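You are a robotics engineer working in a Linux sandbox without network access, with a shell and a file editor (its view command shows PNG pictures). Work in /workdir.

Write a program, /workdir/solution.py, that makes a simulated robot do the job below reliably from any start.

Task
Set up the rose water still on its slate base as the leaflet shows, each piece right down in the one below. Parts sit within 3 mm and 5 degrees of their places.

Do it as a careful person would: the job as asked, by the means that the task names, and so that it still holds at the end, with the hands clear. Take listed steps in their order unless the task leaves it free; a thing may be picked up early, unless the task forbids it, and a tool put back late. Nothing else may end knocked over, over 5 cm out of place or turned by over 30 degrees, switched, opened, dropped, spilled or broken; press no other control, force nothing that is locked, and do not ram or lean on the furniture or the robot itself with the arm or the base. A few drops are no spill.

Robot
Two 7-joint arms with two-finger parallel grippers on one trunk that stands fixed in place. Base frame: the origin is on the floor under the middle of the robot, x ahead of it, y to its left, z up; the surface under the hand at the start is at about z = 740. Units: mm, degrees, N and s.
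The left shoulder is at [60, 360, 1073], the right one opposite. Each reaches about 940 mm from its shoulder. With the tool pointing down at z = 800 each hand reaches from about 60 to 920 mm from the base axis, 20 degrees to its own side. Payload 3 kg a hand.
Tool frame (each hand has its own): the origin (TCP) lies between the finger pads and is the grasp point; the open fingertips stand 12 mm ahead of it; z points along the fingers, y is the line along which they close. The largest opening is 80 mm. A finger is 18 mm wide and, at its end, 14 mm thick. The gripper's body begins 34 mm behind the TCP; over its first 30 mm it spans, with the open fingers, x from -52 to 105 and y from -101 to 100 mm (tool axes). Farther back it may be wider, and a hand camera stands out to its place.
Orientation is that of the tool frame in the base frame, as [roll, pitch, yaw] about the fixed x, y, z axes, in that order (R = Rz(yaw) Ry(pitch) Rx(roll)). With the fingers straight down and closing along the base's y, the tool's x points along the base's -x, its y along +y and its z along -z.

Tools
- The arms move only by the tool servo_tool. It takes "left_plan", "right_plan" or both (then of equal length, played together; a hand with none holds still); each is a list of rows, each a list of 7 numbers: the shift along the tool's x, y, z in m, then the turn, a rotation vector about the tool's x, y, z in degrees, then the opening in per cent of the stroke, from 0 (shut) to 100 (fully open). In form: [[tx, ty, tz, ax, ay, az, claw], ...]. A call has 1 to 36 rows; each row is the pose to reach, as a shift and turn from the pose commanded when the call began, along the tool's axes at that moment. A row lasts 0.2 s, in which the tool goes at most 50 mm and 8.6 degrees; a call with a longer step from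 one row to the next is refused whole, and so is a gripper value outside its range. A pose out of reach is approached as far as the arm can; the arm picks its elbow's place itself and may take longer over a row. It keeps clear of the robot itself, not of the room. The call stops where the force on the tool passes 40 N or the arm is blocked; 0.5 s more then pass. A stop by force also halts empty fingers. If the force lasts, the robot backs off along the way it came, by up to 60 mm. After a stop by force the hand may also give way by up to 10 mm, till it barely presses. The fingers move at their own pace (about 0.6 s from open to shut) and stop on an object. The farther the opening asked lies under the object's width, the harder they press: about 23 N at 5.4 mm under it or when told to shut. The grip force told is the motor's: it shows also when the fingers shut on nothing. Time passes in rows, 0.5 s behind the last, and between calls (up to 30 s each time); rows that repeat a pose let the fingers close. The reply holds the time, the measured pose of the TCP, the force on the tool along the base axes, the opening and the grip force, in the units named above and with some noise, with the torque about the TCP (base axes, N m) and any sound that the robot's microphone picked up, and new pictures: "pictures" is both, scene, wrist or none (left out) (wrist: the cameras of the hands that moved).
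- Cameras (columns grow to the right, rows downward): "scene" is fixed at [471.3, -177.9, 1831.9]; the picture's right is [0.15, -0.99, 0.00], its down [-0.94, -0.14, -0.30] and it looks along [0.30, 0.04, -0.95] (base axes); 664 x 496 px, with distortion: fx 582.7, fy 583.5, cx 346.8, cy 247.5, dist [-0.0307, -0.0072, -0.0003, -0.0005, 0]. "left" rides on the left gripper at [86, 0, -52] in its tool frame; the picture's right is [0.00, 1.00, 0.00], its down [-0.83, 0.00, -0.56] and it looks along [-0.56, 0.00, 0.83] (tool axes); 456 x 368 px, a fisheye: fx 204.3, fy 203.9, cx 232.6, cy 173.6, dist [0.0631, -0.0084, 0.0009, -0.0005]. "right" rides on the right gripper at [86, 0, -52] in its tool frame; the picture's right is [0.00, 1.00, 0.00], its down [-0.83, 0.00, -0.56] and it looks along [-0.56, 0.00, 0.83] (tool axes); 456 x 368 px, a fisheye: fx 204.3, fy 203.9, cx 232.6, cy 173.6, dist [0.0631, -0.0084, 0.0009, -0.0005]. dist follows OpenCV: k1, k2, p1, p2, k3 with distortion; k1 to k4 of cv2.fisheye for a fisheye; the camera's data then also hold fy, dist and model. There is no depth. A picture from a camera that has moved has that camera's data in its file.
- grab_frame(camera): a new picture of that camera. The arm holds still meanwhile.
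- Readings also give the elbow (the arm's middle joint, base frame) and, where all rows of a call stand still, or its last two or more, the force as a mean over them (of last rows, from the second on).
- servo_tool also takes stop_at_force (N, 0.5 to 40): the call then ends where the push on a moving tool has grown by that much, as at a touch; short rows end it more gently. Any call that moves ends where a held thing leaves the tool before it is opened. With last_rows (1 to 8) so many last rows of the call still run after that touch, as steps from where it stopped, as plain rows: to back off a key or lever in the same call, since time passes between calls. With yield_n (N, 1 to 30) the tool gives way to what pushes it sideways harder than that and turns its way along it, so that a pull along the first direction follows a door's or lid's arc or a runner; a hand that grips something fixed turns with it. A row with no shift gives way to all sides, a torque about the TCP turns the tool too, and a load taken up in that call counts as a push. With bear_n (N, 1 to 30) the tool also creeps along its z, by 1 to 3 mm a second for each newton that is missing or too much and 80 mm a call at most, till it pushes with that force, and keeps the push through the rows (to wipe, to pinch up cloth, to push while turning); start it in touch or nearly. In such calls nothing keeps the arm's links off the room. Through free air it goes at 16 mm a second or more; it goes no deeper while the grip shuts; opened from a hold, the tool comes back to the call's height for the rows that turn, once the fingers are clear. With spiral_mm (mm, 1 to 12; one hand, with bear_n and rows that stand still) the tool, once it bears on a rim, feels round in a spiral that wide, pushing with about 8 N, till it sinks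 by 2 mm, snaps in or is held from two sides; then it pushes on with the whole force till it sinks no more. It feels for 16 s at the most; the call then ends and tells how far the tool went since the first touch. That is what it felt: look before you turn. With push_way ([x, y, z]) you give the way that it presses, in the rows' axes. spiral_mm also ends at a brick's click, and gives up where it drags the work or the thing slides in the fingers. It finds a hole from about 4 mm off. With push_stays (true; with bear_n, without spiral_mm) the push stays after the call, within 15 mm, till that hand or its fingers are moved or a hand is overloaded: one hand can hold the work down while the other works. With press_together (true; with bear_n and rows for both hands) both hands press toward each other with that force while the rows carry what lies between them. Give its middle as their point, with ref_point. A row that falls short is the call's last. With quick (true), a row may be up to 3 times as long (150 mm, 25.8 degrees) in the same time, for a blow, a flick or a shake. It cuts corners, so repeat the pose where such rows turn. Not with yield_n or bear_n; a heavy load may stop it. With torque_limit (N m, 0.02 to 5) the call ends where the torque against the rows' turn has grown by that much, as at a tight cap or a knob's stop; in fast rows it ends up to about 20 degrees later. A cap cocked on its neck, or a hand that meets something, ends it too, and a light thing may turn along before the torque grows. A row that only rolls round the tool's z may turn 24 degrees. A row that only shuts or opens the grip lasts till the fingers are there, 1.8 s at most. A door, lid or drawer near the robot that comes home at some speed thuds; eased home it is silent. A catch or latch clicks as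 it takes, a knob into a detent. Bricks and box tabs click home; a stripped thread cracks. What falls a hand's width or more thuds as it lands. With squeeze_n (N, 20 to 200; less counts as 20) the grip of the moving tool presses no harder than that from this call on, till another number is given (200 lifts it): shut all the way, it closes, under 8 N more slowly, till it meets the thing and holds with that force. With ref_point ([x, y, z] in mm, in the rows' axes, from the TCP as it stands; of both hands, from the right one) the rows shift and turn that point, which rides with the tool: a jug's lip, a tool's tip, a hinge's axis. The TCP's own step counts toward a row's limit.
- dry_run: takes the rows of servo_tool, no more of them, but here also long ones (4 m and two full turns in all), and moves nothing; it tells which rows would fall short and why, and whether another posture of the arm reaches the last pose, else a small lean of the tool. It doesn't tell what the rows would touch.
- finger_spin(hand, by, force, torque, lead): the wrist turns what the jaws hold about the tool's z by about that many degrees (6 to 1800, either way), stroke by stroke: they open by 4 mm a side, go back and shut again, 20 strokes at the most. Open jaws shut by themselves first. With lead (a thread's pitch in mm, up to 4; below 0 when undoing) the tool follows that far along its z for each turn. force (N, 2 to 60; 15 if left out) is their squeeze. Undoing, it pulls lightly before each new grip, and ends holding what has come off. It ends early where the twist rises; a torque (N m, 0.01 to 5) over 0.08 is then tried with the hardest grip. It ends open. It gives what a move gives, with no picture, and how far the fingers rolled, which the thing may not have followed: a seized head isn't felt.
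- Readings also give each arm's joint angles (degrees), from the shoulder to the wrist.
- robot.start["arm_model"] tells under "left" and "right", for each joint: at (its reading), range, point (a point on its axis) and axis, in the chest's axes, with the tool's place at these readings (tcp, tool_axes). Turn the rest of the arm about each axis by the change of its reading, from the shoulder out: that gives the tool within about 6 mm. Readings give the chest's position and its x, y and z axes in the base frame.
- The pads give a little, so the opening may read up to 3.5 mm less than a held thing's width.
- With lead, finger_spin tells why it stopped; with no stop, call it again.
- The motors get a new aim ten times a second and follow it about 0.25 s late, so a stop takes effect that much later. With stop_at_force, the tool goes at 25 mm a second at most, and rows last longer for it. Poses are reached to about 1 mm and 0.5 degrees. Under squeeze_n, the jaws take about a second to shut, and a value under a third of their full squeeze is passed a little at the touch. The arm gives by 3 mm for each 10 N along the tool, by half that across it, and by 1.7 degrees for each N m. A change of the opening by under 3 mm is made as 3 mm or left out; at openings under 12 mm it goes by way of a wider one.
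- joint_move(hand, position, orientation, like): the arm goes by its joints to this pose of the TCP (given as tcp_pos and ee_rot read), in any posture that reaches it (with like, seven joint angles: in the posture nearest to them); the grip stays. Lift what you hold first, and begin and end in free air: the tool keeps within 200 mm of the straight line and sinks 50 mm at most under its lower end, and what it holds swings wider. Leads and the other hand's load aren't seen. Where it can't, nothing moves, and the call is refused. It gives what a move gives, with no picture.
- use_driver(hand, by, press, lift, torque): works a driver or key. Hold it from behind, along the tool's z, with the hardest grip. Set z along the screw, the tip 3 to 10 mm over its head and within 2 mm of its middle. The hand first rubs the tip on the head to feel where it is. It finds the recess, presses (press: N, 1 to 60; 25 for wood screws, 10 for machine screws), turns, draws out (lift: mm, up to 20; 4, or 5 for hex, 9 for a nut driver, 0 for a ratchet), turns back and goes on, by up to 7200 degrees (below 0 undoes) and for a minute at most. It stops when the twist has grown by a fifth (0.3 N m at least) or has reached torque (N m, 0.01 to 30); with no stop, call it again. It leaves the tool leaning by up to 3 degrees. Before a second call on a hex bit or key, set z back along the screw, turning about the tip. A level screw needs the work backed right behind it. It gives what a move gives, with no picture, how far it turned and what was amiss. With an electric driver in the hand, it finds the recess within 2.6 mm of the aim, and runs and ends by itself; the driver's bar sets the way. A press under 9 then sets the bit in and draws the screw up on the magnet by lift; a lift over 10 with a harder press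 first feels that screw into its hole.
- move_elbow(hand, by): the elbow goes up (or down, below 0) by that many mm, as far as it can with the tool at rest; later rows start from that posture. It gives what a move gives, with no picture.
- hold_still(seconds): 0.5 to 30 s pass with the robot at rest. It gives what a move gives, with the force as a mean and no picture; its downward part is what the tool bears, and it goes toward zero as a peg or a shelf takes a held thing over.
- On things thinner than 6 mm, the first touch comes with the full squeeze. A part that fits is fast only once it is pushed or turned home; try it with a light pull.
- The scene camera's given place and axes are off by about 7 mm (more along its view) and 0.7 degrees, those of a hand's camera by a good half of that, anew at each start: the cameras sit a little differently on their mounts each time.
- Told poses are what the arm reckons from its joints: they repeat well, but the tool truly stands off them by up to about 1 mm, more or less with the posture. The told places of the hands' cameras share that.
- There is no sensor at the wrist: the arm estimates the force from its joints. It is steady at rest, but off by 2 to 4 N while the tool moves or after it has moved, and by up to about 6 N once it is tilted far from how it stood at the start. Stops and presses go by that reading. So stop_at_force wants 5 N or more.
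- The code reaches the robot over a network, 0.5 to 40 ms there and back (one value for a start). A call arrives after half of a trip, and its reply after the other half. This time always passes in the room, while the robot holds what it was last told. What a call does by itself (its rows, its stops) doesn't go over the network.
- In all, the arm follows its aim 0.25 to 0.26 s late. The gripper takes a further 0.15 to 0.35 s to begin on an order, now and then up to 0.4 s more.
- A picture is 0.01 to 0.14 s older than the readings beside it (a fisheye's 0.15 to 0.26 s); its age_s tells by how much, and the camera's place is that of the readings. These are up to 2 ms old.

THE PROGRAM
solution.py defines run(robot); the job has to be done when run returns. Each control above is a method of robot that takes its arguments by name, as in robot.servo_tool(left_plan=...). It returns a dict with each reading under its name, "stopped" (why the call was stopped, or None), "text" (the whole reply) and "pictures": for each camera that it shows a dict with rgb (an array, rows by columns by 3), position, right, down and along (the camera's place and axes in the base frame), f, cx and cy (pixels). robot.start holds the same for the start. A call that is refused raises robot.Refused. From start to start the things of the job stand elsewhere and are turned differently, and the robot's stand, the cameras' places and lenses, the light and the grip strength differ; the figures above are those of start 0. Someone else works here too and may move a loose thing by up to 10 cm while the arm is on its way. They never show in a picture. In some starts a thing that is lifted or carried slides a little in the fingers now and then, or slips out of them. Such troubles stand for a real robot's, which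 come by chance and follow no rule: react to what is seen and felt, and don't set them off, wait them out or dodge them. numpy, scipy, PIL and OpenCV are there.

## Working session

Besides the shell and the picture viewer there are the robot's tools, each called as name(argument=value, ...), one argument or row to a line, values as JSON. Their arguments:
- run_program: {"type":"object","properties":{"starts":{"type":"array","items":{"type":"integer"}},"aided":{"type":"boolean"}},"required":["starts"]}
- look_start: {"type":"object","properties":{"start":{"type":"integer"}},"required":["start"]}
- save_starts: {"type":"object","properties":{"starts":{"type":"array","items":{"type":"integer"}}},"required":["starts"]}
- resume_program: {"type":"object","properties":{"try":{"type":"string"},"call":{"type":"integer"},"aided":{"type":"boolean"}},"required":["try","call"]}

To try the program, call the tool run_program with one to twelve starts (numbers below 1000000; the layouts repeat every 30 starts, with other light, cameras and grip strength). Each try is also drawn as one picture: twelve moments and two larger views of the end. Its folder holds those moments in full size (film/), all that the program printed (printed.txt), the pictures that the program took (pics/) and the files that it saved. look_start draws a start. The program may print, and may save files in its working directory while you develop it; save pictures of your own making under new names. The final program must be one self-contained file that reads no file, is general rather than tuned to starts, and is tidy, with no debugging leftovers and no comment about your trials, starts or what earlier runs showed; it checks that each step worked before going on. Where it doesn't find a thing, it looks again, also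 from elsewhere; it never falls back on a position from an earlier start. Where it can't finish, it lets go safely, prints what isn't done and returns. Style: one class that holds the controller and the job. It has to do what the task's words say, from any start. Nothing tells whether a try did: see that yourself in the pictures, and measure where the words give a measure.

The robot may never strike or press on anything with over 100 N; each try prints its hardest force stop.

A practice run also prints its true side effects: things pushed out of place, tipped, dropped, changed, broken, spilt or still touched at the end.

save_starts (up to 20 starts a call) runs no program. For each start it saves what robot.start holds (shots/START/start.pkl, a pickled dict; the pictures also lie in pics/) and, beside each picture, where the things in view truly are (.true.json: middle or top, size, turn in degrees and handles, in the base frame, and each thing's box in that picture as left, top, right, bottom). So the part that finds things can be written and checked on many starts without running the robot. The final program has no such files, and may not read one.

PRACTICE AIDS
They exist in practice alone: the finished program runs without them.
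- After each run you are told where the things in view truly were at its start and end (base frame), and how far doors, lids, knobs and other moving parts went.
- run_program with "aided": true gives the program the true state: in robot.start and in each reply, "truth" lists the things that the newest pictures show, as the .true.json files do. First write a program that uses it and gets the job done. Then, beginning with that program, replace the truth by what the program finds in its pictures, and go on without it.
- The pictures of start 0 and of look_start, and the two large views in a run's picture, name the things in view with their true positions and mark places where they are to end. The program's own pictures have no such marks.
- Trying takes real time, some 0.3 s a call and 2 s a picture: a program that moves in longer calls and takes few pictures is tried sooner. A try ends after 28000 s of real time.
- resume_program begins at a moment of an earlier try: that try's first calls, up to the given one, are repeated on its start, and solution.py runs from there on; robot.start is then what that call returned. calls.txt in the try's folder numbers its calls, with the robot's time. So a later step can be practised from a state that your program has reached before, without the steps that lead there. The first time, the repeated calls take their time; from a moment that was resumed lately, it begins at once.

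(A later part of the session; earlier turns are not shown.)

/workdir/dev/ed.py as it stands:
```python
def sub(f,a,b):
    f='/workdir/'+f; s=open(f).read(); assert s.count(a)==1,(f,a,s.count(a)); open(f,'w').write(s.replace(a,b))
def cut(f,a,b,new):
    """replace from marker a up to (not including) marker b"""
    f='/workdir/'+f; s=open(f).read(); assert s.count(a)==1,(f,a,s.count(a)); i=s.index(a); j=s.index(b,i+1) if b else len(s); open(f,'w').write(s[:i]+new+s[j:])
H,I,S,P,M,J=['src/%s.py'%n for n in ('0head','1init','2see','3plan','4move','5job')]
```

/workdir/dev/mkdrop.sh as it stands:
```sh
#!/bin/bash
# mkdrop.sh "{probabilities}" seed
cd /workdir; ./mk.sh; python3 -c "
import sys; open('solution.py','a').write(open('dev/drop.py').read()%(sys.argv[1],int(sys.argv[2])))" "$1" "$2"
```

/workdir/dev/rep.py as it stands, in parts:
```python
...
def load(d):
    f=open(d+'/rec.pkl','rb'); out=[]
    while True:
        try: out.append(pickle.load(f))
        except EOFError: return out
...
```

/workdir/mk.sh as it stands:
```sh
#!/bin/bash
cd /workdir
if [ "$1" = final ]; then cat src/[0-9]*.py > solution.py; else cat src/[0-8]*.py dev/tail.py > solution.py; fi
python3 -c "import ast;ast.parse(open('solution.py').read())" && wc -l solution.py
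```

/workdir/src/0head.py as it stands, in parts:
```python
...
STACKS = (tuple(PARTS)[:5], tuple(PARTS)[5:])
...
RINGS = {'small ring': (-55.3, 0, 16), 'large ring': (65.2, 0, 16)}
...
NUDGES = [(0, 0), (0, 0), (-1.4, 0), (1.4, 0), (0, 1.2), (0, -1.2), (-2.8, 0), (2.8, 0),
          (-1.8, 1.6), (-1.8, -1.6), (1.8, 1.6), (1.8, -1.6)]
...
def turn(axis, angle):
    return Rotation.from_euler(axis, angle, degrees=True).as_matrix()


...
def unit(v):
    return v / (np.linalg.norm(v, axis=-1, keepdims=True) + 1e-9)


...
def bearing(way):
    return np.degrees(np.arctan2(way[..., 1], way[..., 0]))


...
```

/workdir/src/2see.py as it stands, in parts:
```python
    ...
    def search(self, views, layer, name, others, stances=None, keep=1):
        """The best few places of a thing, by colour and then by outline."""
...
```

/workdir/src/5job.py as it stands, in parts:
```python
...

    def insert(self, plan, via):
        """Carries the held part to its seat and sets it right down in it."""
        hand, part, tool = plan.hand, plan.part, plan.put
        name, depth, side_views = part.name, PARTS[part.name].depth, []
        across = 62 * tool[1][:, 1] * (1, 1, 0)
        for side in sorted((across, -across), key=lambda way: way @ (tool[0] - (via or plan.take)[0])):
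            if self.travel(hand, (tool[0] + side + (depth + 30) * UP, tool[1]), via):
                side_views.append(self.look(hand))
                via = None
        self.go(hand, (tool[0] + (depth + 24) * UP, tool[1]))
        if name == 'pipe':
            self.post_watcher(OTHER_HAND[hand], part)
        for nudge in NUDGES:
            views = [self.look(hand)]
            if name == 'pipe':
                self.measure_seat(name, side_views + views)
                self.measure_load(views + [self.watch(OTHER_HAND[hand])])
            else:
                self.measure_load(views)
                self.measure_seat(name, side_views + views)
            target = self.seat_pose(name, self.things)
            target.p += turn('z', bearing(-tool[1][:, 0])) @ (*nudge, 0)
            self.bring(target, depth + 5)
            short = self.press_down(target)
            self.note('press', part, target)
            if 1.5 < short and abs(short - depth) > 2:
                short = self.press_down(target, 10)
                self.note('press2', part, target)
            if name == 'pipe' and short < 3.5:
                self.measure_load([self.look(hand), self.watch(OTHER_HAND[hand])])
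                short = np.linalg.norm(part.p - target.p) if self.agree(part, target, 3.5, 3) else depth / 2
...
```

run_program(
  starts=[26,27,28,29,8,15,16,17,18],
)

```text
start 26: the program ran to its end; ended at 346 s after 188 calls; force stops 0; side effects: none; picture: runs/022_start26/film.png
truly, at the start (base frame, mm): slate base middle [783.0, -1.0, 754.0], turned 93.0 degrees; tea light middle [655.0, 72.0, 748.0], turned 101.0 degrees; stove sleeve middle [602.0, 151.0, 762.0], turned -33.0 degrees; copper boiler middle [657.0, 262.0, 786.0], turned 86.0 degrees; petal column middle [796.0, 229.0, 768.0], turned -107.0 degrees; onion head middle [617.0, 382.0, 770.0], turned -17.0 degrees; rose water bottle middle [643.0, -9.0, 782.0], turned 141.0 degrees; coil cooler middle [851.0, -206.0, 792.0], turned -174.0 degrees; swan neck pipe middle [756.0, -235.0, 802.0], turned -75.0 degrees; cooler block middle [630.0, -185.0, 753.0], turned -90.0 degrees; name plate middle [660.0, 500.0, 765.0], turned -90.0 degrees; pipe rest middle [756.0, -235.0, 777.0], turned -75.0 degrees; plate block middle [660.0, 500.0, 750.0], turned -90.0 degrees; rose head middle [651.0, 606.0, 788.0], turned -50.0 degrees; glass dome middle [800.0, 555.0, 822.0], turned -90.0 degrees; rose block middle [650.0, 605.0, 755.0], turned -90.0 degrees
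truly, at the end (base frame, mm): slate base middle [783.0, -1.0, 754.0], turned 93.0 degrees; stove sleeve middle [786.0, -56.0, 778.0], turned -32.0 degrees; copper boiler middle [787.0, -56.0, 839.0], turned 74.0 degrees; petal column middle [786.0, -57.0, 903.0], turned -118.0 degrees; onion head middle [787.0, -56.0, 951.0], turned -39.0 degrees; rose water bottle middle [779.0, 64.0, 798.0], turned 143.0 degrees; coil cooler middle [779.0, 63.0, 877.0], turned -162.0 degrees; swan neck pipe middle [783.0, 4.0, 966.0], turned 94.0 degrees; rose head middle [651.0, 606.0, 788.0], turned -50.0 degrees; name plate middle [660.0, 500.0, 765.0], turned -90.0 degrees; plate block middle [660.0, 500.0, 750.0], turned -90.0 degrees; rose block middle [650.0, 605.0, 755.0], turned -90.0 degrees; cooler block middle [630.0, -185.0, 753.0], turned -90.0 degrees
remaining []

start 27: the program ran to its end; ended at 384 s after 206 calls; force stops 0; side effects: none; picture: runs/022_start27/film.png
truly, at the start (base frame, mm): slate base middle [748.0, 98.0, 754.0], turned 91.0 degrees; tea light middle [608.0, 167.0, 748.0], turned 140.0 degrees; stove sleeve middle [599.0, 256.0, 762.0], turned 167.0 degrees; copper boiler middle [644.0, 401.0, 786.0], turned -162.0 degrees; petal column middle [778.0, 317.0, 768.0], turned 106.0 degrees; onion head middle [912.0, 383.0, 770.0], turned -42.0 degrees; rose water bottle middle [847.0, -92.0, 782.0], turned -16.0 degrees; coil cooler middle [660.0, -153.0, 802.0], turned -70.0 degrees; swan neck pipe middle [750.0, -135.0, 802.0], turned -90.0 degrees; cooler block middle [660.0, -153.0, 753.0], turned -70.0 degrees; pipe rest middle [750.0, -135.0, 777.0], turned -90.0 degrees; name plate middle [660.0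, 600.0, 765.0], turned -90.0 degrees; plate block middle [660.0, 600.0, 750.0], turned -90.0 degrees
truly, at the end (base frame, mm): slate base middle [748.0, 98.0, 754.0], turned 91.0 degrees; stove sleeve middle [749.0, 43.0, 778.0], turned 167.0 degrees; copper boiler middle [749.0, 44.0, 839.0], turned -162.0 degrees; petal column middle [749.0, 45.0, 903.0], turned 107.0 degrees; onion head middle [750.0, 45.0, 951.0], turned -66.0 degrees; rose water bottle middle [746.0, 164.0, 798.0], turned -16.0 degrees; coil cooler middle [746.0, 164.0, 877.0], turned -94.0 degrees; swan neck pipe middle [747.0, 105.0, 966.0], turned 93.0 degrees; name plate middle [660.0, 600.0, 765.0], turned -90.0 degrees; plate block middle [660.0, 600.0, 750.0], turned -90.0 degrees; rose block middle [650.0, 705.0, 755.0], turned -90.0 degrees
remaining []

start 28: the program ran to its end; ended at 334 s after 188 calls; force stops 0; side effects: none; picture: runs/022_start28/film.png
truly, at the start (base frame, mm): slate base middle [738.0, -106.0, 754.0], turned -91.0 degrees; tea light middle [597.0, -58.0, 748.0], turned -83.0 degrees; stove sleeve middle [592.0, 66.0, 762.0], turned -153.0 degrees; copper boiler middle [581.0, 189.0, 786.0], turned -82.0 degrees; petal column middle [811.0, 80.0, 768.0], turned 130.0 degrees; onion head middle [729.0, 257.0, 770.0], turned -70.0 degrees; rose water bottle middle [607.0, -147.0, 782.0], turned -92.0 degrees; coil cooler middle [873.0, -180.0, 792.0], turned -172.0 degrees; swan neck pipe middle [864.0, -340.0, 802.0], turned -73.0 degrees; cooler block middle [630.0, -285.0, 753.0], turned -90.0 degrees; name plate middle [660.0, 400.0, 765.0], turned -90.0 degrees; plate block middle [660.0, 400.0, 750.0], turned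 -90.0 degrees; rose head middle [651.0, 506.0, 788.0], turned -50.0 degrees
truly, at the end (base frame, mm): slate base middle [738.0, -106.0, 754.0], turned -91.0 degrees; stove sleeve middle [738.0, -52.0, 778.0], turned -153.0 degrees; copper boiler middle [738.0, -51.0, 839.0], turned -81.0 degrees; petal column middle [739.0, -51.0, 903.0], turned 130.0 degrees; onion head middle [740.0, -51.0, 951.0], turned -70.0 degrees; rose water bottle middle [737.0, -171.0, 798.0], turned -92.0 degrees; coil cooler middle [737.0, -171.0, 877.0], turned -172.0 degrees; swan neck pipe middle [739.0, -112.0, 966.0], turned -91.0 degrees; rose head middle [651.0, 506.0, 788.0], turned -50.0 degrees; cooler block middle [630.0, -285.0, 753.0], turned -90.0 degrees; rose block middle [650.0, 505.0, 755.0], turned -90.0 degrees; name plate middle [660.0, 400.0, 765.0], turned -90.0 degrees; plate block middle [660.0, 400.0, 750.0], turned -90.0 degrees
remaining []

start 29: the program ran to its end; ended at 327 s after 187 calls; force stops 0; side effects: none; picture: runs/022_start29/film.png
truly, at the start (base frame, mm): slate base middle [765.0, 13.0, 754.0], turned -92.0 degrees; tea light middle [671.0, -285.0, 748.0], turned -120.0 degrees; stove sleeve middle [625.0, 99.0, 762.0], turned -45.0 degrees; copper boiler middle [620.0, 302.0, 786.0], turned 37.0 degrees; petal column middle [784.0, 204.0, 768.0], turned 5.0 degrees; onion head middle [790.0, 336.0, 770.0], turned -128.0 degrees; rose water bottle middle [588.0, 14.0, 782.0], turned 92.0 degrees; coil cooler middle [828.0, -260.0, 792.0], turned 62.0 degrees; swan neck pipe middle [750.0, -235.0, 802.0], turned -90.0 degrees; cooler block middle [630.0, -185.0, 753.0], turned -90.0 degrees; pipe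 rest middle [750.0, -235.0, 777.0], turned -90.0 degrees; name plate middle [660.0, 500.0, 765.0], turned -90.0 degrees; plate block middle [660.0, 500.0, 750.0], turned -90.0 degrees; rose head middle [651.0, 606.0, 788.0], turned -50.0 degrees; glass dome middle [800.0, 555.0, 822.0], turned -90.0 degrees; rose block middle [650.0, 605.0, 755.0], turned -90.0 degrees
truly, at the end (base frame, mm): slate base middle [765.0, 13.0, 754.0], turned -92.0 degrees; stove sleeve middle [767.0, 68.0, 778.0], turned -45.0 degrees; copper boiler middle [768.0, 68.0, 839.0], turned 40.0 degrees; petal column middle [768.0, 67.0, 903.0], turned 5.0 degrees; onion head middle [768.0, 67.0, 951.0], turned -128.0 degrees; rose water bottle middle [763.0, -52.0, 798.0], turned 92.0 degrees; coil cooler middle [763.0, -52.0, 877.0], turned 62.0 degrees; swan neck pipe middle [766.0, 8.0, 966.0], turned -92.0 degrees; rose head middle [651.0, 606.0, 788.0], turned -50.0 degrees; name plate middle [660.0, 500.0, 765.0], turned -90.0 degrees; plate block middle [660.0, 500.0, 750.0], turned -90.0 degrees; rose block middle [650.0, 605.0, 755.0], turned -90.0 degrees; cooler block middle [630.0, -185.0, 753.0], turned -90.0 degrees
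remaining []

start 8: the program ran to its end; ended at 350 s after 198 calls; force stops 0; side effects: none; picture: runs/022_start8/film.png
truly, at the start (base frame, mm): slate base middle [768.0, -15.0, 754.0], turned -88.0 degrees; tea light middle [735.0, 225.0, 748.0], turned 61.0 degrees; stove sleeve middle [617.0, 143.0, 762.0], turned -54.0 degrees; copper boiler middle [617.0, 283.0, 786.0], turned -126.0 degrees; petal column middle [908.0, 110.0, 768.0], turned -52.0 degrees; onion head middle [780.0, 395.0, 770.0], turned 141.0 degrees; rose water bottle middle [600.0, 31.0, 782.0], turned 101.0 degrees; coil cooler middle [638.0, -163.0, 802.0], turned -95.0 degrees; swan neck pipe middle [749.0, -240.0, 802.0], turned -81.0 degrees; cooler block middle [638.0, -163.0, 753.0], turned -95.0 degrees; pipe rest middle [749.0, -239.0, 777.0], turned -81.0 degrees; name plate middle [660.0, 500.0, 765.0], turned -90.0 degrees; plate block middle [660.0, 500.0, 750.0], turned -90.0 degrees; rose head middle [651.0, 606.0, 788.0], turned -50.0 degrees; glass dome middle [800.0, 555.0, 822.0], turned -90.0 degrees
truly, at the end (base frame, mm): slate base middle [768.0, -15.0, 754.0], turned -88.0 degrees; stove sleeve middle [767.0, 41.0, 778.0], turned -53.0 degrees; copper boiler middle [767.0, 41.0, 839.0], turned -126.0 degrees; petal column middle [767.0, 41.0, 903.0], turned -40.0 degrees; onion head middle [768.0, 41.0, 951.0], turned 140.0 degrees; rose water bottle middle [772.0, -80.0, 798.0], turned 100.0 degrees; coil cooler middle [772.0, -79.0, 877.0], turned -95.0 degrees; swan neck pipe middle [770.0, -19.0, 966.0], turned -88.0 degrees; name plate middle [660.0, 500.0, 765.0], turned -90.0 degrees; plate block middle [660.0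, 500.0, 750.0], turned -90.0 degrees; rose block middle [650.0, 605.0, 755.0], turned -90.0 degrees; cooler block middle [638.0, -163.0, 753.0], turned -95.0 degrees
remaining []

start 15: the program ran to its end; ended at 380 s after 209 calls; force stops 0; side effects: none; picture: runs/022_start15/film.png
truly, at the start (base frame, mm): slate base middle [780.0, 2.0, 754.0], turned 89.0 degrees; tea light middle [668.0, 46.0, 748.0], turned 163.0 degrees; stove sleeve middle [606.0, 127.0, 762.0], turned -76.0 degrees; copper boiler middle [709.0, 317.0, 786.0], turned -15.0 degrees; petal column middle [709.0, 194.0, 768.0], turned 59.0 degrees; onion head middle [912.0, 174.0, 770.0], turned 164.0 degrees; rose water bottle middle [654.0, -80.0, 782.0], turned 39.0 degrees; coil cooler middle [649.0, -284.0, 792.0], turned 172.0 degrees; swan neck pipe middle [755.0, -283.0, 802.0], turned -100.0 degrees; cooler block middle [630.0, -185.0, 753.0], turned -90.0 degrees; pipe rest middle [755.0, -283.0, 777.0], turned -100.0 degrees; name plate middle [660.0, 500.0, 765.0], turned -90.0 degrees; plate block middle [660.0, 500.0, 750.0], turned -90.0 degrees
truly, at the end (base frame, mm): slate base middle [780.0, 2.0, 754.0], turned 89.0 degrees; stove sleeve middle [780.0, -54.0, 778.0], turned -76.0 degrees; copper boiler middle [780.0, -54.0, 839.0], turned -34.0 degrees; petal column middle [780.0, -54.0, 903.0], turned 59.0 degrees; onion head middle [780.0, -53.0, 951.0], turned 152.0 degrees; rose water bottle middle [781.0, 68.0, 798.0], turned 3.0 degrees; coil cooler middle [782.0, 67.0, 877.0], turned -152.0 degrees; swan neck pipe middle [781.0, 7.0, 966.0], turned 89.0 degrees; rose head middle [651.0, 606.0, 788.0], turned -50.0 degrees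; name plate middle [660.0, 500.0, 765.0], turned -90.0 degrees; plate block middle [660.0, 500.0, 750.0], turned -90.0 degrees; rose block middle [650.0, 605.0, 755.0], turned -90.0 degrees; cooler block middle [630.0, -185.0, 753.0], turned -90.0 degrees
Setback: the boiler was gone when the fingers came down.
remaining []

start 16: the program ran to its end; ended at 352 s after 195 calls; force stops 0; side effects: none; picture: runs/022_start16/film.png
truly, at the start (base frame, mm): slate base middle [771.0, -65.0, 754.0], turned -100.0 degrees; tea light middle [557.0, -23.0, 748.0], turned -167.0 degrees; stove sleeve middle [610.0, 48.0, 762.0], turned -97.0 degrees; copper boiler middle [669.0, 266.0, 786.0], turned 156.0 degrees; petal column middle [676.0, 141.0, 768.0], turned -155.0 degrees; onion head middle [874.0, 142.0, 770.0], turned 1.0 degrees; rose water bottle middle [601.0, -117.0, 782.0], turned 116.0 degrees; coil cooler middle [664.0, -406.0, 792.0], turned -163.0 degrees; swan neck pipe middle [795.0, -343.0, 802.0], turned -60.0 degrees; cooler block middle [630.0, -285.0, 753.0], turned -90.0 degrees; name plate middle [660.0, 400.0, 765.0], turned -90.0 degrees; plate block middle [660.0, 400.0, 750.0], turned -90.0 degrees; pipe rest middle [795.0, -342.0, 777.0], turned -60.0 degrees
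truly, at the end (base frame, mm): slate base middle [771.0, -65.0, 754.0], turned -100.0 degrees; stove sleeve middle [781.0, -10.0, 778.0], turned -97.0 degrees; copper boiler middle [781.0, -11.0, 839.0], turned 156.0 degrees; petal column middle [780.0, -11.0, 903.0], turned -155.0 degrees; onion head middle [781.0, -10.0, 951.0], turned -4.0 degrees; rose water bottle middle [759.0, -128.0, 798.0], turned 119.0 degrees; coil cooler middle [760.0, -128.0, 877.0], turned -163.0 degrees; swan neck pipe middle [770.0, -69.0, 966.0], turned -100.0 degrees; rose head middle [651.0, 506.0, 788.0], turned -50.0 degrees; cooler block middle [630.0, -285.0, 753.0], turned -90.0 degrees; rose block middle [650.0, 505.0, 755.0], turned -90.0 degrees; name plate middle [660.0, 400.0, 765.0], turned -90.0 degrees; plate block middle [660.0, 400.0, 750.0], turned -90.0 degrees
remaining []

start 17: the program ran to its end; ended at 477 s after 268 calls; force stops 0; side effects: none; picture: runs/022_start17/film.png
truly, at the start (base frame, mm): slate base middle [778.0, -83.0, 754.0], turned -83.0 degrees; tea light middle [586.0, -11.0, 748.0], turned -109.0 degrees; stove sleeve middle [632.0, 71.0, 762.0], turned 143.0 degrees; copper boiler middle [667.0, 195.0, 786.0], turned -20.0 degrees; petal column middle [868.0, 226.0, 768.0], turned 90.0 degrees; onion head middle [862.0, 140.0, 770.0], turned 146.0 degrees; rose water bottle middle [623.0, -217.0, 782.0], turned -76.0 degrees; coil cooler middle [645.0, -319.0, 802.0], turned -89.0 degrees; swan neck pipe middle [806.0, -357.0, 802.0], turned -101.0 degrees; cooler block middle [645.0, -319.0, 753.0], turned -89.0 degrees; name plate middle [660.0, 400.0, 765.0], turned -90.0 degrees; pipe rest middle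 [806.0, -356.0, 777.0], turned -101.0 degrees; plate block middle [660.0, 400.0, 750.0], turned -90.0 degrees
truly, at the end (base frame, mm): slate base middle [778.0, -83.0, 754.0], turned -83.0 degrees; stove sleeve middle [772.0, -28.0, 778.0], turned 143.0 degrees; copper boiler middle [772.0, -29.0, 839.0], turned -20.0 degrees; petal column middle [772.0, -29.0, 903.0], turned 102.0 degrees; onion head middle [772.0, -28.0, 951.0], turned 145.0 degrees; rose water bottle middle [785.0, -148.0, 798.0], turned 20.0 degrees; coil cooler middle [786.0, -148.0, 877.0], turned -90.0 degrees; swan neck pipe middle [779.0, -88.0, 966.0], turned -83.0 degrees; rose head middle [651.0, 506.0, 788.0], turned -50.0 degrees; cooler block middle [644.0, -319.0, 753.0], turned -89.0 degrees; rose block middle [650.0, 505.0, 755.0], turned -90.0 degrees; name plate middle [660.0, 400.0, 765.0], turned -90.0 degrees; plate block middle [660.0, 400.0, 750.0], turned -90.0 degrees
Setback: the tea light slipped out of the fingers.
Setback: the onion head was gone when the fingers came down.
remaining []

start 18: the program ran to its end; ended at 401 s after 224 calls; force stops 0; side effects: none; picture: runs/022_start18/film.png
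truly, at the start (base frame, mm): slate base middle [767.0, -76.0, 754.0], turned -89.0 degrees; tea light middle [576.0, 85.0, 748.0], turned 112.0 degrees; stove sleeve middle [606.0, 292.0, 762.0], turned -154.0 degrees; copper boiler middle [693.0, 136.0, 786.0], turned 154.0 degrees; petal column middle [891.0, 132.0, 768.0], turned 103.0 degrees; onion head middle [695.0, 259.0, 770.0], turned -176.0 degrees; rose water bottle middle [643.0, -76.0, 782.0], turned -95.0 degrees; coil cooler middle [633.0, -388.0, 792.0], turned 64.0 degrees; swan neck pipe middle [750.0, -339.0, 802.0], turned -90.0 degrees; cooler block middle [630.0, -285.0, 753.0], turned -90.0 degrees; name plate middle [660.0, 400.0, 765.0], turned -90.0 degrees; plate block middle [660.0, 400.0, 750.0], turned -90.0 degrees; pipe rest middle [750.0, -339.0, 777.0], turned -90.0 degrees; rose head middle [651.0, 506.0, 788.0], turned -50.0 degrees; glass dome middle [800.0, 455.0, 822.0], turned -90.0 degrees; rose block middle [650.0, 505.0, 755.0], turned -90.0 degrees
truly, at the end (base frame, mm): slate base middle [767.0, -76.0, 754.0], turned -89.0 degrees; stove sleeve middle [767.0, -21.0, 778.0], turned -154.0 degrees; copper boiler middle [768.0, -20.0, 839.0], turned 117.0 degrees; petal column middle [768.0, -20.0, 903.0], turned 91.0 degrees; onion head middle [769.0, -20.0, 951.0], turned -178.0 degrees; rose water bottle middle [768.0, -141.0, 798.0], turned -95.0 degrees; coil cooler middle [769.0, -141.0, 877.0], turned 64.0 degrees; swan neck pipe middle [768.0, -81.0, 966.0], turned -90.0 degrees; rose head middle [651.0, 506.0, 788.0], turned -50.0 degrees; cooler block middle [630.0, -285.0, 753.0], turned -90.0 degrees; rose block middle [650.0, 505.0, 755.0], turned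 -90.0 degrees; name plate middle [660.0, 400.0, 765.0], turned -90.0 degrees; plate block middle [660.0, 400.0, 750.0], turned -90.0 degrees; pipe rest middle [750.0, -339.0, 777.0], turned -90.0 degrees
Setback: the boiler slipped out of the fingers.
remaining []
```

```bash
cd /workdir; python3 dev/sm.py 022 | cut -c1-130; ls runs/022_start27 runs/022_start27/pics | head -30
```

```text
== 8
 33/14   49s petal  plan   [909.8 111.2 740.0] left lean 36 cost 15.2 yaw -13->-3 [840.0 200.0 740.0]
145/55  262s bottle press  d[-0.2 -0.0 9.5] r[-0.0 0.1 0.0] m0.73 n127
146/55  264s bottle press2 d[-0.4 -0.2 8.6] r[-0.0 -0.0 0.0] m0.73 n127
150/56  270s bottle press  d[-0.1 -0.1 10.0] r[-0.3 0.1 0.0] m0.73 n127
151/56  272s bottle press2 d[-0.5 -0.2 9.1] r[-0.3 0.1 0.0] m0.73 n127
== 15
 73/28  132s boiler low    d[-3.1 3.3 -0.0] r[-0.0 0.0 0.0] m0.18 n230
 74/28  134s !! the boiler was gone when the fingers came down
== 16
 87/33  160s boiler load   d[0.0 -0.2 -17.3] r[-0.3 -0.5 -0.0] m0.56 n206
146/54  268s bottle load   d[-1.0 -0.8 -9.9] r[-0.2 0.3 0.0] m0.61 n189
148/54  272s bottle press  d[0.2 -0.3 9.6] r[-0.2 0.4 0.0] m0.54 n133
149/54  276s bottle press2 d[0.3 -0.3 1.1] r[-0.2 0.4 0.0] m0.54 n133
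184/68  333s pipe   load   d[-0.8 -2.6 0.4] r[0.1 -0.1 -0.1] m0.72 n359
== 17
   call 47 stopped in row 8 (right hand): the held thing left the tool; the commanded pose is now the measured one
 47/18   84s !! the tea light slipped out of the fingers
 76/29  127s tea li close  [790.2 -69.6 754.0] m0.87 axis [-1.5 -0.9 57.3]
 76/29  127s tea li fallen [790.2 -69.6 754.0] m0.87 axis [-1.5 -0.9 57.3]
 84/32  148s tea li grip   d[-0.0 -0.0 0.0] r[0.0 0.0 0.0] m0.21 n30 at[790.1 -69.8 754.3] gap 80.0 36.6 F 0 18
109/41  188s stove  press  d[0.2 0.0 4.9] r[-0.2 -0.3 0.0] m0.51 n58
122/45  212s boiler low    d[1.6 -0.6 0.0] r[0.0 0.0 0.0] m0.36 n230
158/59  276s onion  low    d[8.3 6.6 0.0] r[-0.0 0.0 -0.0] m0.14 n163
159/59  278s !! the onion head was gone when the fingers came down
186/70  324s bottle close  [622.4 -216.7 738.3] m0.58 axis [0.0 0.1 57.3]
186/70  324s bottle fallen [622.4 -216.7 738.3] m0.58 axis [0.0 0.1 57.3]
== 18
   call 80 stopped in row 10 (left hand): the held thing left the tool; the commanded pose is now the measured one
 80/30  146s !! the boiler slipped out of the fingers
109/41  199s boiler close  [754.0 75.9 742.5] m0.73 axis [-0.2 8.3 56.7]
109/41  199s boiler fallen [754.0 75.9 742.5] m0.73 axis [-0.2 8.3 56.7]
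== 26
122/47  221s onion  load   d[0.3 0.3 -6.2] r[0.1 -0.2 0.0] m0.71 n168
140/54  250s bottle load   d[-0.3 0.6 -3.0] r[0.3 0.2 -0.0] m0.70 n129
== 27
 34/14   52s bottle plan   [848.5 -93.2 740.0] right lean -18 cost 8.7 yaw 204->205 [580.0 -20.0 740.0]
187/69  346s pipe   grip   d[0.4 0.0 -0.1] r[-0.0 0.0 -0.1] m0.28 n24 at[751.2 -136.9 751.9] gap 67.2 7.2 F 0 28
== 28
== 29
 68/26  124s stove  press  d[0.4 -0.4 6.2] r[-0.3 0.2 0.0] m0.44 n79
 86/33  150s boiler load   d[-0.3 0.7 -9.7] r[0.3 0.1 -0.0] m0.57 n174
 88/33  155s boiler press  d[0.1 -0.6 8.7] r[-0.1 0.3 0.0] m0.50 n147
runs/022_start27:
calls.txt
film
film.png
log.txt
pics
printed.txt
rec.pkl
solution.py
world.pkl

runs/022_start27/pics:
000_left.json
000_left.png
000_right.json
000_right.png
000_scene.json
000_scene.png
003_left.json
003_left.png
006_left.json
006_left.png
008_left.json
008_left.png
010_left.json
010_left.png
014_right.json
014_right.png
016_right.json
016_right.png
```

```bash
cd /workdir; python3 -c "
import json,glob
f=sorted(glob.glob('shots/0/pics/*.true.json')+glob.glob('shots/0/*.true.json'))[0]; d=json.load(open(f)); print(f); print(json.dumps(d)[:1200])"; sed -n '14,26p' runs/022_start15/log.txt | cut -c1-130; grep -n "onion" runs/022_start17/log.txt | cut -c1-130
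```

```text
shots/0/pics/000_left.true.json
{"time_s": 0.0, "things": [{"name": "slate base", "centre": [863.0, -39.0, 754.0], "size": [250.0, 130.0, 28.0], "yaw": -170.0, "tilt": 0, "foot_top_z": [740.0, 768.0], "box": [111, 195, 188, 260]}, {"name": "tea light", "centre": [636.0, -148.0, 748.0], "size": [38.0, 38.0, 16.0], "yaw": -158.0, "tilt": 0, "foot_top_z": [740.0, 756.0], "box": [81, 155, 98, 173]}, {"name": "stove sleeve", "centre": [747.0, 160.0, 762.0], "size": [58.0, 58.0, 45.0], "yaw": 144.0, "tilt": 0, "foot_top_z": [740.0, 785.0], "box": [207, 192, 234, 224]}, {"name": "copper boiler", "centre": [627.0, 76.0, 786.0], "size": [92.0, 90.0, 92.0], "yaw": 87.0, "tilt": 0, "foot_top_z": [740.0, 832.0], "box": [151, 143, 199, 198]}, {"name": "petal column", "centre": [639.0, 222.0, 768.0], "size": [59.0, 59.0, 56.0], "yaw": 140.0, "tilt": 0, "foot_top_z": [740.0, 796.0], "box": [235, 152, 268, 191]}, {"name": "onion head", "centre": [842.0, 280.0, 770.0], "size": [59.0, 59.0, 60.0], "yaw": 29.0, "tilt": 0, "foot_top_z": [740.0, 800.0], "box": [256, 221, 280, 248]}, {"name": "rose water bottle", "centre": [614.0, -402.0, 782.0], "size": [54.0, 54.0, 85.0], "yaw": -39.0, "tilt": 0, "foot_top_z": [740.0, 825.0], "box":
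 37/15   66s tea li hover  d[-0.5 0.7 -0.0] r[0.0 0.0 0.0] m0.76 n82
 39/16   73s tea li low    d[1.0 -1.4 0.0] r[-0.0 -0.0 -0.0] m0.77 n82
 41/17   75s tea li grip   d[-0.0 0.1 0.0] r[0.0 -0.0 -0.0] m0.64 n48 at[668.8 47.0 740.0] gap 79.9 36.7 F 0 17
 46/19   81s tea li load   d[1.0 -0.8 -1.0] r[-0.1 -0.2 0.0] m0.82 n48
 46/19   81s small  seat   d[-0.9 0.0 -0.0] r[-0.0 0.0 0.0] m0.83 n161
 48/19   87s tea li press  d[-0.0 0.2 -0.8] r[-0.2 -0.2 0.0] m0.64 n48
 51/20   90s tea li placed d[0.2 0.6 -0.9] r[-0.4 -1.0 0.0] m0.91 n59 at[779.4 -52.4 755.1]
 51/20   90s stove  plan   [606.6 126.9 740.0] right lean 0 cost 0.1 yaw 60->60 
 54/21   96s stove  hover  d[1.7 -1.5 -0.0] r[0.0 -0.0 0.0] m0.63 n235
 56/22  103s stove  low    d[-0.9 0.4 -0.0] r[0.0 -0.0 0.0] m0.57 n142
 58/23  104s stove  grip   d[-0.4 0.8 0.0] r[-0.0 -0.0 -0.0] m0.60 n95 at[607.9 126.3 740.0] gap 79.9 57.8 F 0 30
 63/25  111s stove  load   d[0.3 0.5 0.2] r[0.3 -0.1 0.0] m0.57 n94
 63/25  111s small  seat   d[0.9 -0.2 0.0] r[-0.0 0.0 0.0] m0.84 n133
4: 35/14   51s onion  found  [860.8 140.9 740.0] m0.62 axis [0.0 0.0 57.3]
22: 68/26  112s onion  there  d[-1.0 -0.2 -0.0] r[0.0 -0.0 -0.0] m0.53 n576
70:154/57  267s onion  plan   [860.8 140.9 740.0] left lean 12 cost 1.6 yaw -12->-24 
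71:156/58  270s onion  hover  d[0.5 -0.8 -0.0] r[0.0 -0.0 0.0] m0.59 n167
72:158/59  276s onion  low    d[8.3 6.6 0.0] r[-0.0 0.0 -0.0] m0.14 n163
73:159/59  278s !! the onion head was gone when the fingers came down
77:180/67  306s onion  there  d[-0.0 3.5 0.0] r[0.0 0.0 -0.0] m0.14 n588
83:180/67  306s onion  found  [915.5 100.3 740.0] m0.61 axis [-0.0 -0.0 57.3]
88:186/70  324s onion  plan   [915.5 100.3 740.0] left lean 42 cost 10.7 yaw -22->-25 
89:189/71  337s onion  hover  d[0.6 -0.3 -0.0] r[-0.0 -0.0 -0.0] m0.59 n111
90:191/72  345s onion  low    d[1.4 -0.5 -0.0] r[-0.0 -0.0 0.0] m0.48 n173
91:193/73  346s onion  grip   d[1.0 -0.9 0.1] r[-0.0 -0.0 -0.0] m0.59 n143 at[917.2 99.1 740.1] gap 16.4 80.0 F 31 0
92:200/76  357s onion  load   d[0.4 -0.4 0.3] r[-0.2 -0.2 -0.0] m0.57 n142
94:202/76  364s onion  press  d[0.8 -0.6 0.3] r[-0.4 -0.3 0.0] m0.59 n143
95:205/77  368s onion  placed d[-0.3 -0.4 -0.1] r[0.2 0.7 -0.0] m0.66 n169 at[771.4 -29.6 920.9]
116:256/96  458s onion  seat   d[-1.2 0.8 -0.0] r[-0.0 -0.0 0.0] m0.53 n272
```

```bash
cd /workdir; python3 - <<'E'
import glob,re,numpy as np,collections
np.set_printoptions(precision=2,suppress=True)
S=collections.defaultdict(list)
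for f in sorted(glob.glob('runs/018*/log.txt')+glob.glob('runs/02[12]*/log.txt')):
    last={}
    for l in open(f):
        m=re.search(r's (.{6}) plan .*(left|right) lean (\S+) .* yaw \S+->(\S+)',l)
        if m: yaw=np.radians(float(m[4])); lean=float(m[3]); A=np.array([[np.cos(yaw),np.sin(yaw)],[-np.sin(yaw),np.cos(yaw)]]); last={}
        m=re.match(r' *\d+/ *\d+ +\d+s (.{6}) (\w+) +d\[(.*?)\] r\[(.*?)\] m(\S+)',l)
        if m:
            D=np.array(m[3].split(),float); last[m[2][:5]]=D
            if m[2]=='placed' and 'press' in last:
                S[m[1]].append(np.r_[A@last['press'][:2],last['press'][:2],A@D[:2],A@last['load'][:2],A@last['seat'][:2],lean])
print('press(view,side) press(x,y) placed load seat lean')
for k,v in S.items():
    v=np.array(v); print(k,len(v),np.median(v,0),'\n         ',1.48*np.median(abs(v-np.median(v,0)),0))
E
```

```text
press(view,side) press(x,y) placed load seat lean
tea li 23 [ 0.15  0.02  0.2   0.   -0.69 -0.12  0.42  0.01  0.24 -0.11  0.  ] 
          [0.37 0.29 0.3  0.44 0.73 0.79 0.44 0.1  0.73 0.56 8.88]
stove  22 [ 0.29  0.13  0.3   0.1  -0.21  0.14  0.33  0.07  0.1  -0.16  6.  ] 
          [0.39 0.52 0.37 0.44 0.57 0.46 0.36 0.12 0.7  0.52 8.88]
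boiler 22 [ 0.11  0.05  0.    0.   -0.09 -0.18 -0.4   0.03 -0.43 -0.2   6.  ] 
          [0.28 0.28 0.37 0.37 1.23 0.38 0.65 0.19 0.89 0.88 8.88]
petal  22 [ 0.57  0.16  0.6  -0.2   1.08  0.06  0.5   0.09  0.15 -0.03 12.  ] 
          [0.28 0.48 0.44 0.3  0.62 0.59 0.57 0.18 0.6  0.76 8.88]
onion  20 [ 0.22 -0.04  0.2  -0.2   0.03  0.08  0.12  0.12 -0.65 -0.29 18.  ] 
          [ 0.33  0.25  0.22  0.3   0.5   0.32  0.51  0.39  0.77  0.85 13.32]
bottle 20 [ 0.28 -0.02  0.2   0.05  0.9  -0.04 -0.3   0.13  0.   -0.03  6.  ] 
          [0.38 0.3  0.37 0.37 0.79 0.37 0.41 0.2  1.09 0.85 0.  ]
coil c 19 [ 0.32  0.15  0.2   0.1   0.14 -0.08  0.37  0.02  0.71 -0.22  0.  ] 
          [0.18 0.33 0.44 0.3  0.36 0.48 0.32 0.31 0.99 0.86 0.  ]
pipe   19 [-0.04 -0.3   0.3   0.   -0.25 -0.25 -0.09  0.   -0.3   0.44  5.  ] 
          [ 0.68  0.29  0.44  0.44  0.43  1.3   0.3   0.16  0.79  0.91 13.32]
```

```bash
cd /workdir/dev; python3 - <<'E'
from ed import *
sub(J,"""        for nudge in NUDGES:
""","""        for count, nudge in enumerate(NUDGES):
""")
sub(J,"""            target.p += turn('z', bearing(-tool[1][:, 0])) @ (*nudge, 0)
""","""            target.p += turn('z', bearing(-tool[1][:, 0])) @ (*nudge, 0) if count else self.centring(target)
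""")
sub(J,"""    def insert(self, plan, via):""","""    def centring(self, target):
        \"\"\"A shift within a joint's play toward the stack's axis, so that the joints' offsets do not add up.\"\"\"
        for ring, stack in zip(RINGS, STACKS):
            if target.name in stack:
                drift = (self.things[ring].p - target.p) * (1, 1, 0)
                return unit(drift) * min(.5 * np.linalg.norm(drift), .6) * (target.name != 'pipe')

    def insert(self, plan, via):""")
E
cd ..; dev/mkdrop.sh "{'coil cooler':1,'pipe':1}" 1
```

```text
1751 solution.py
```

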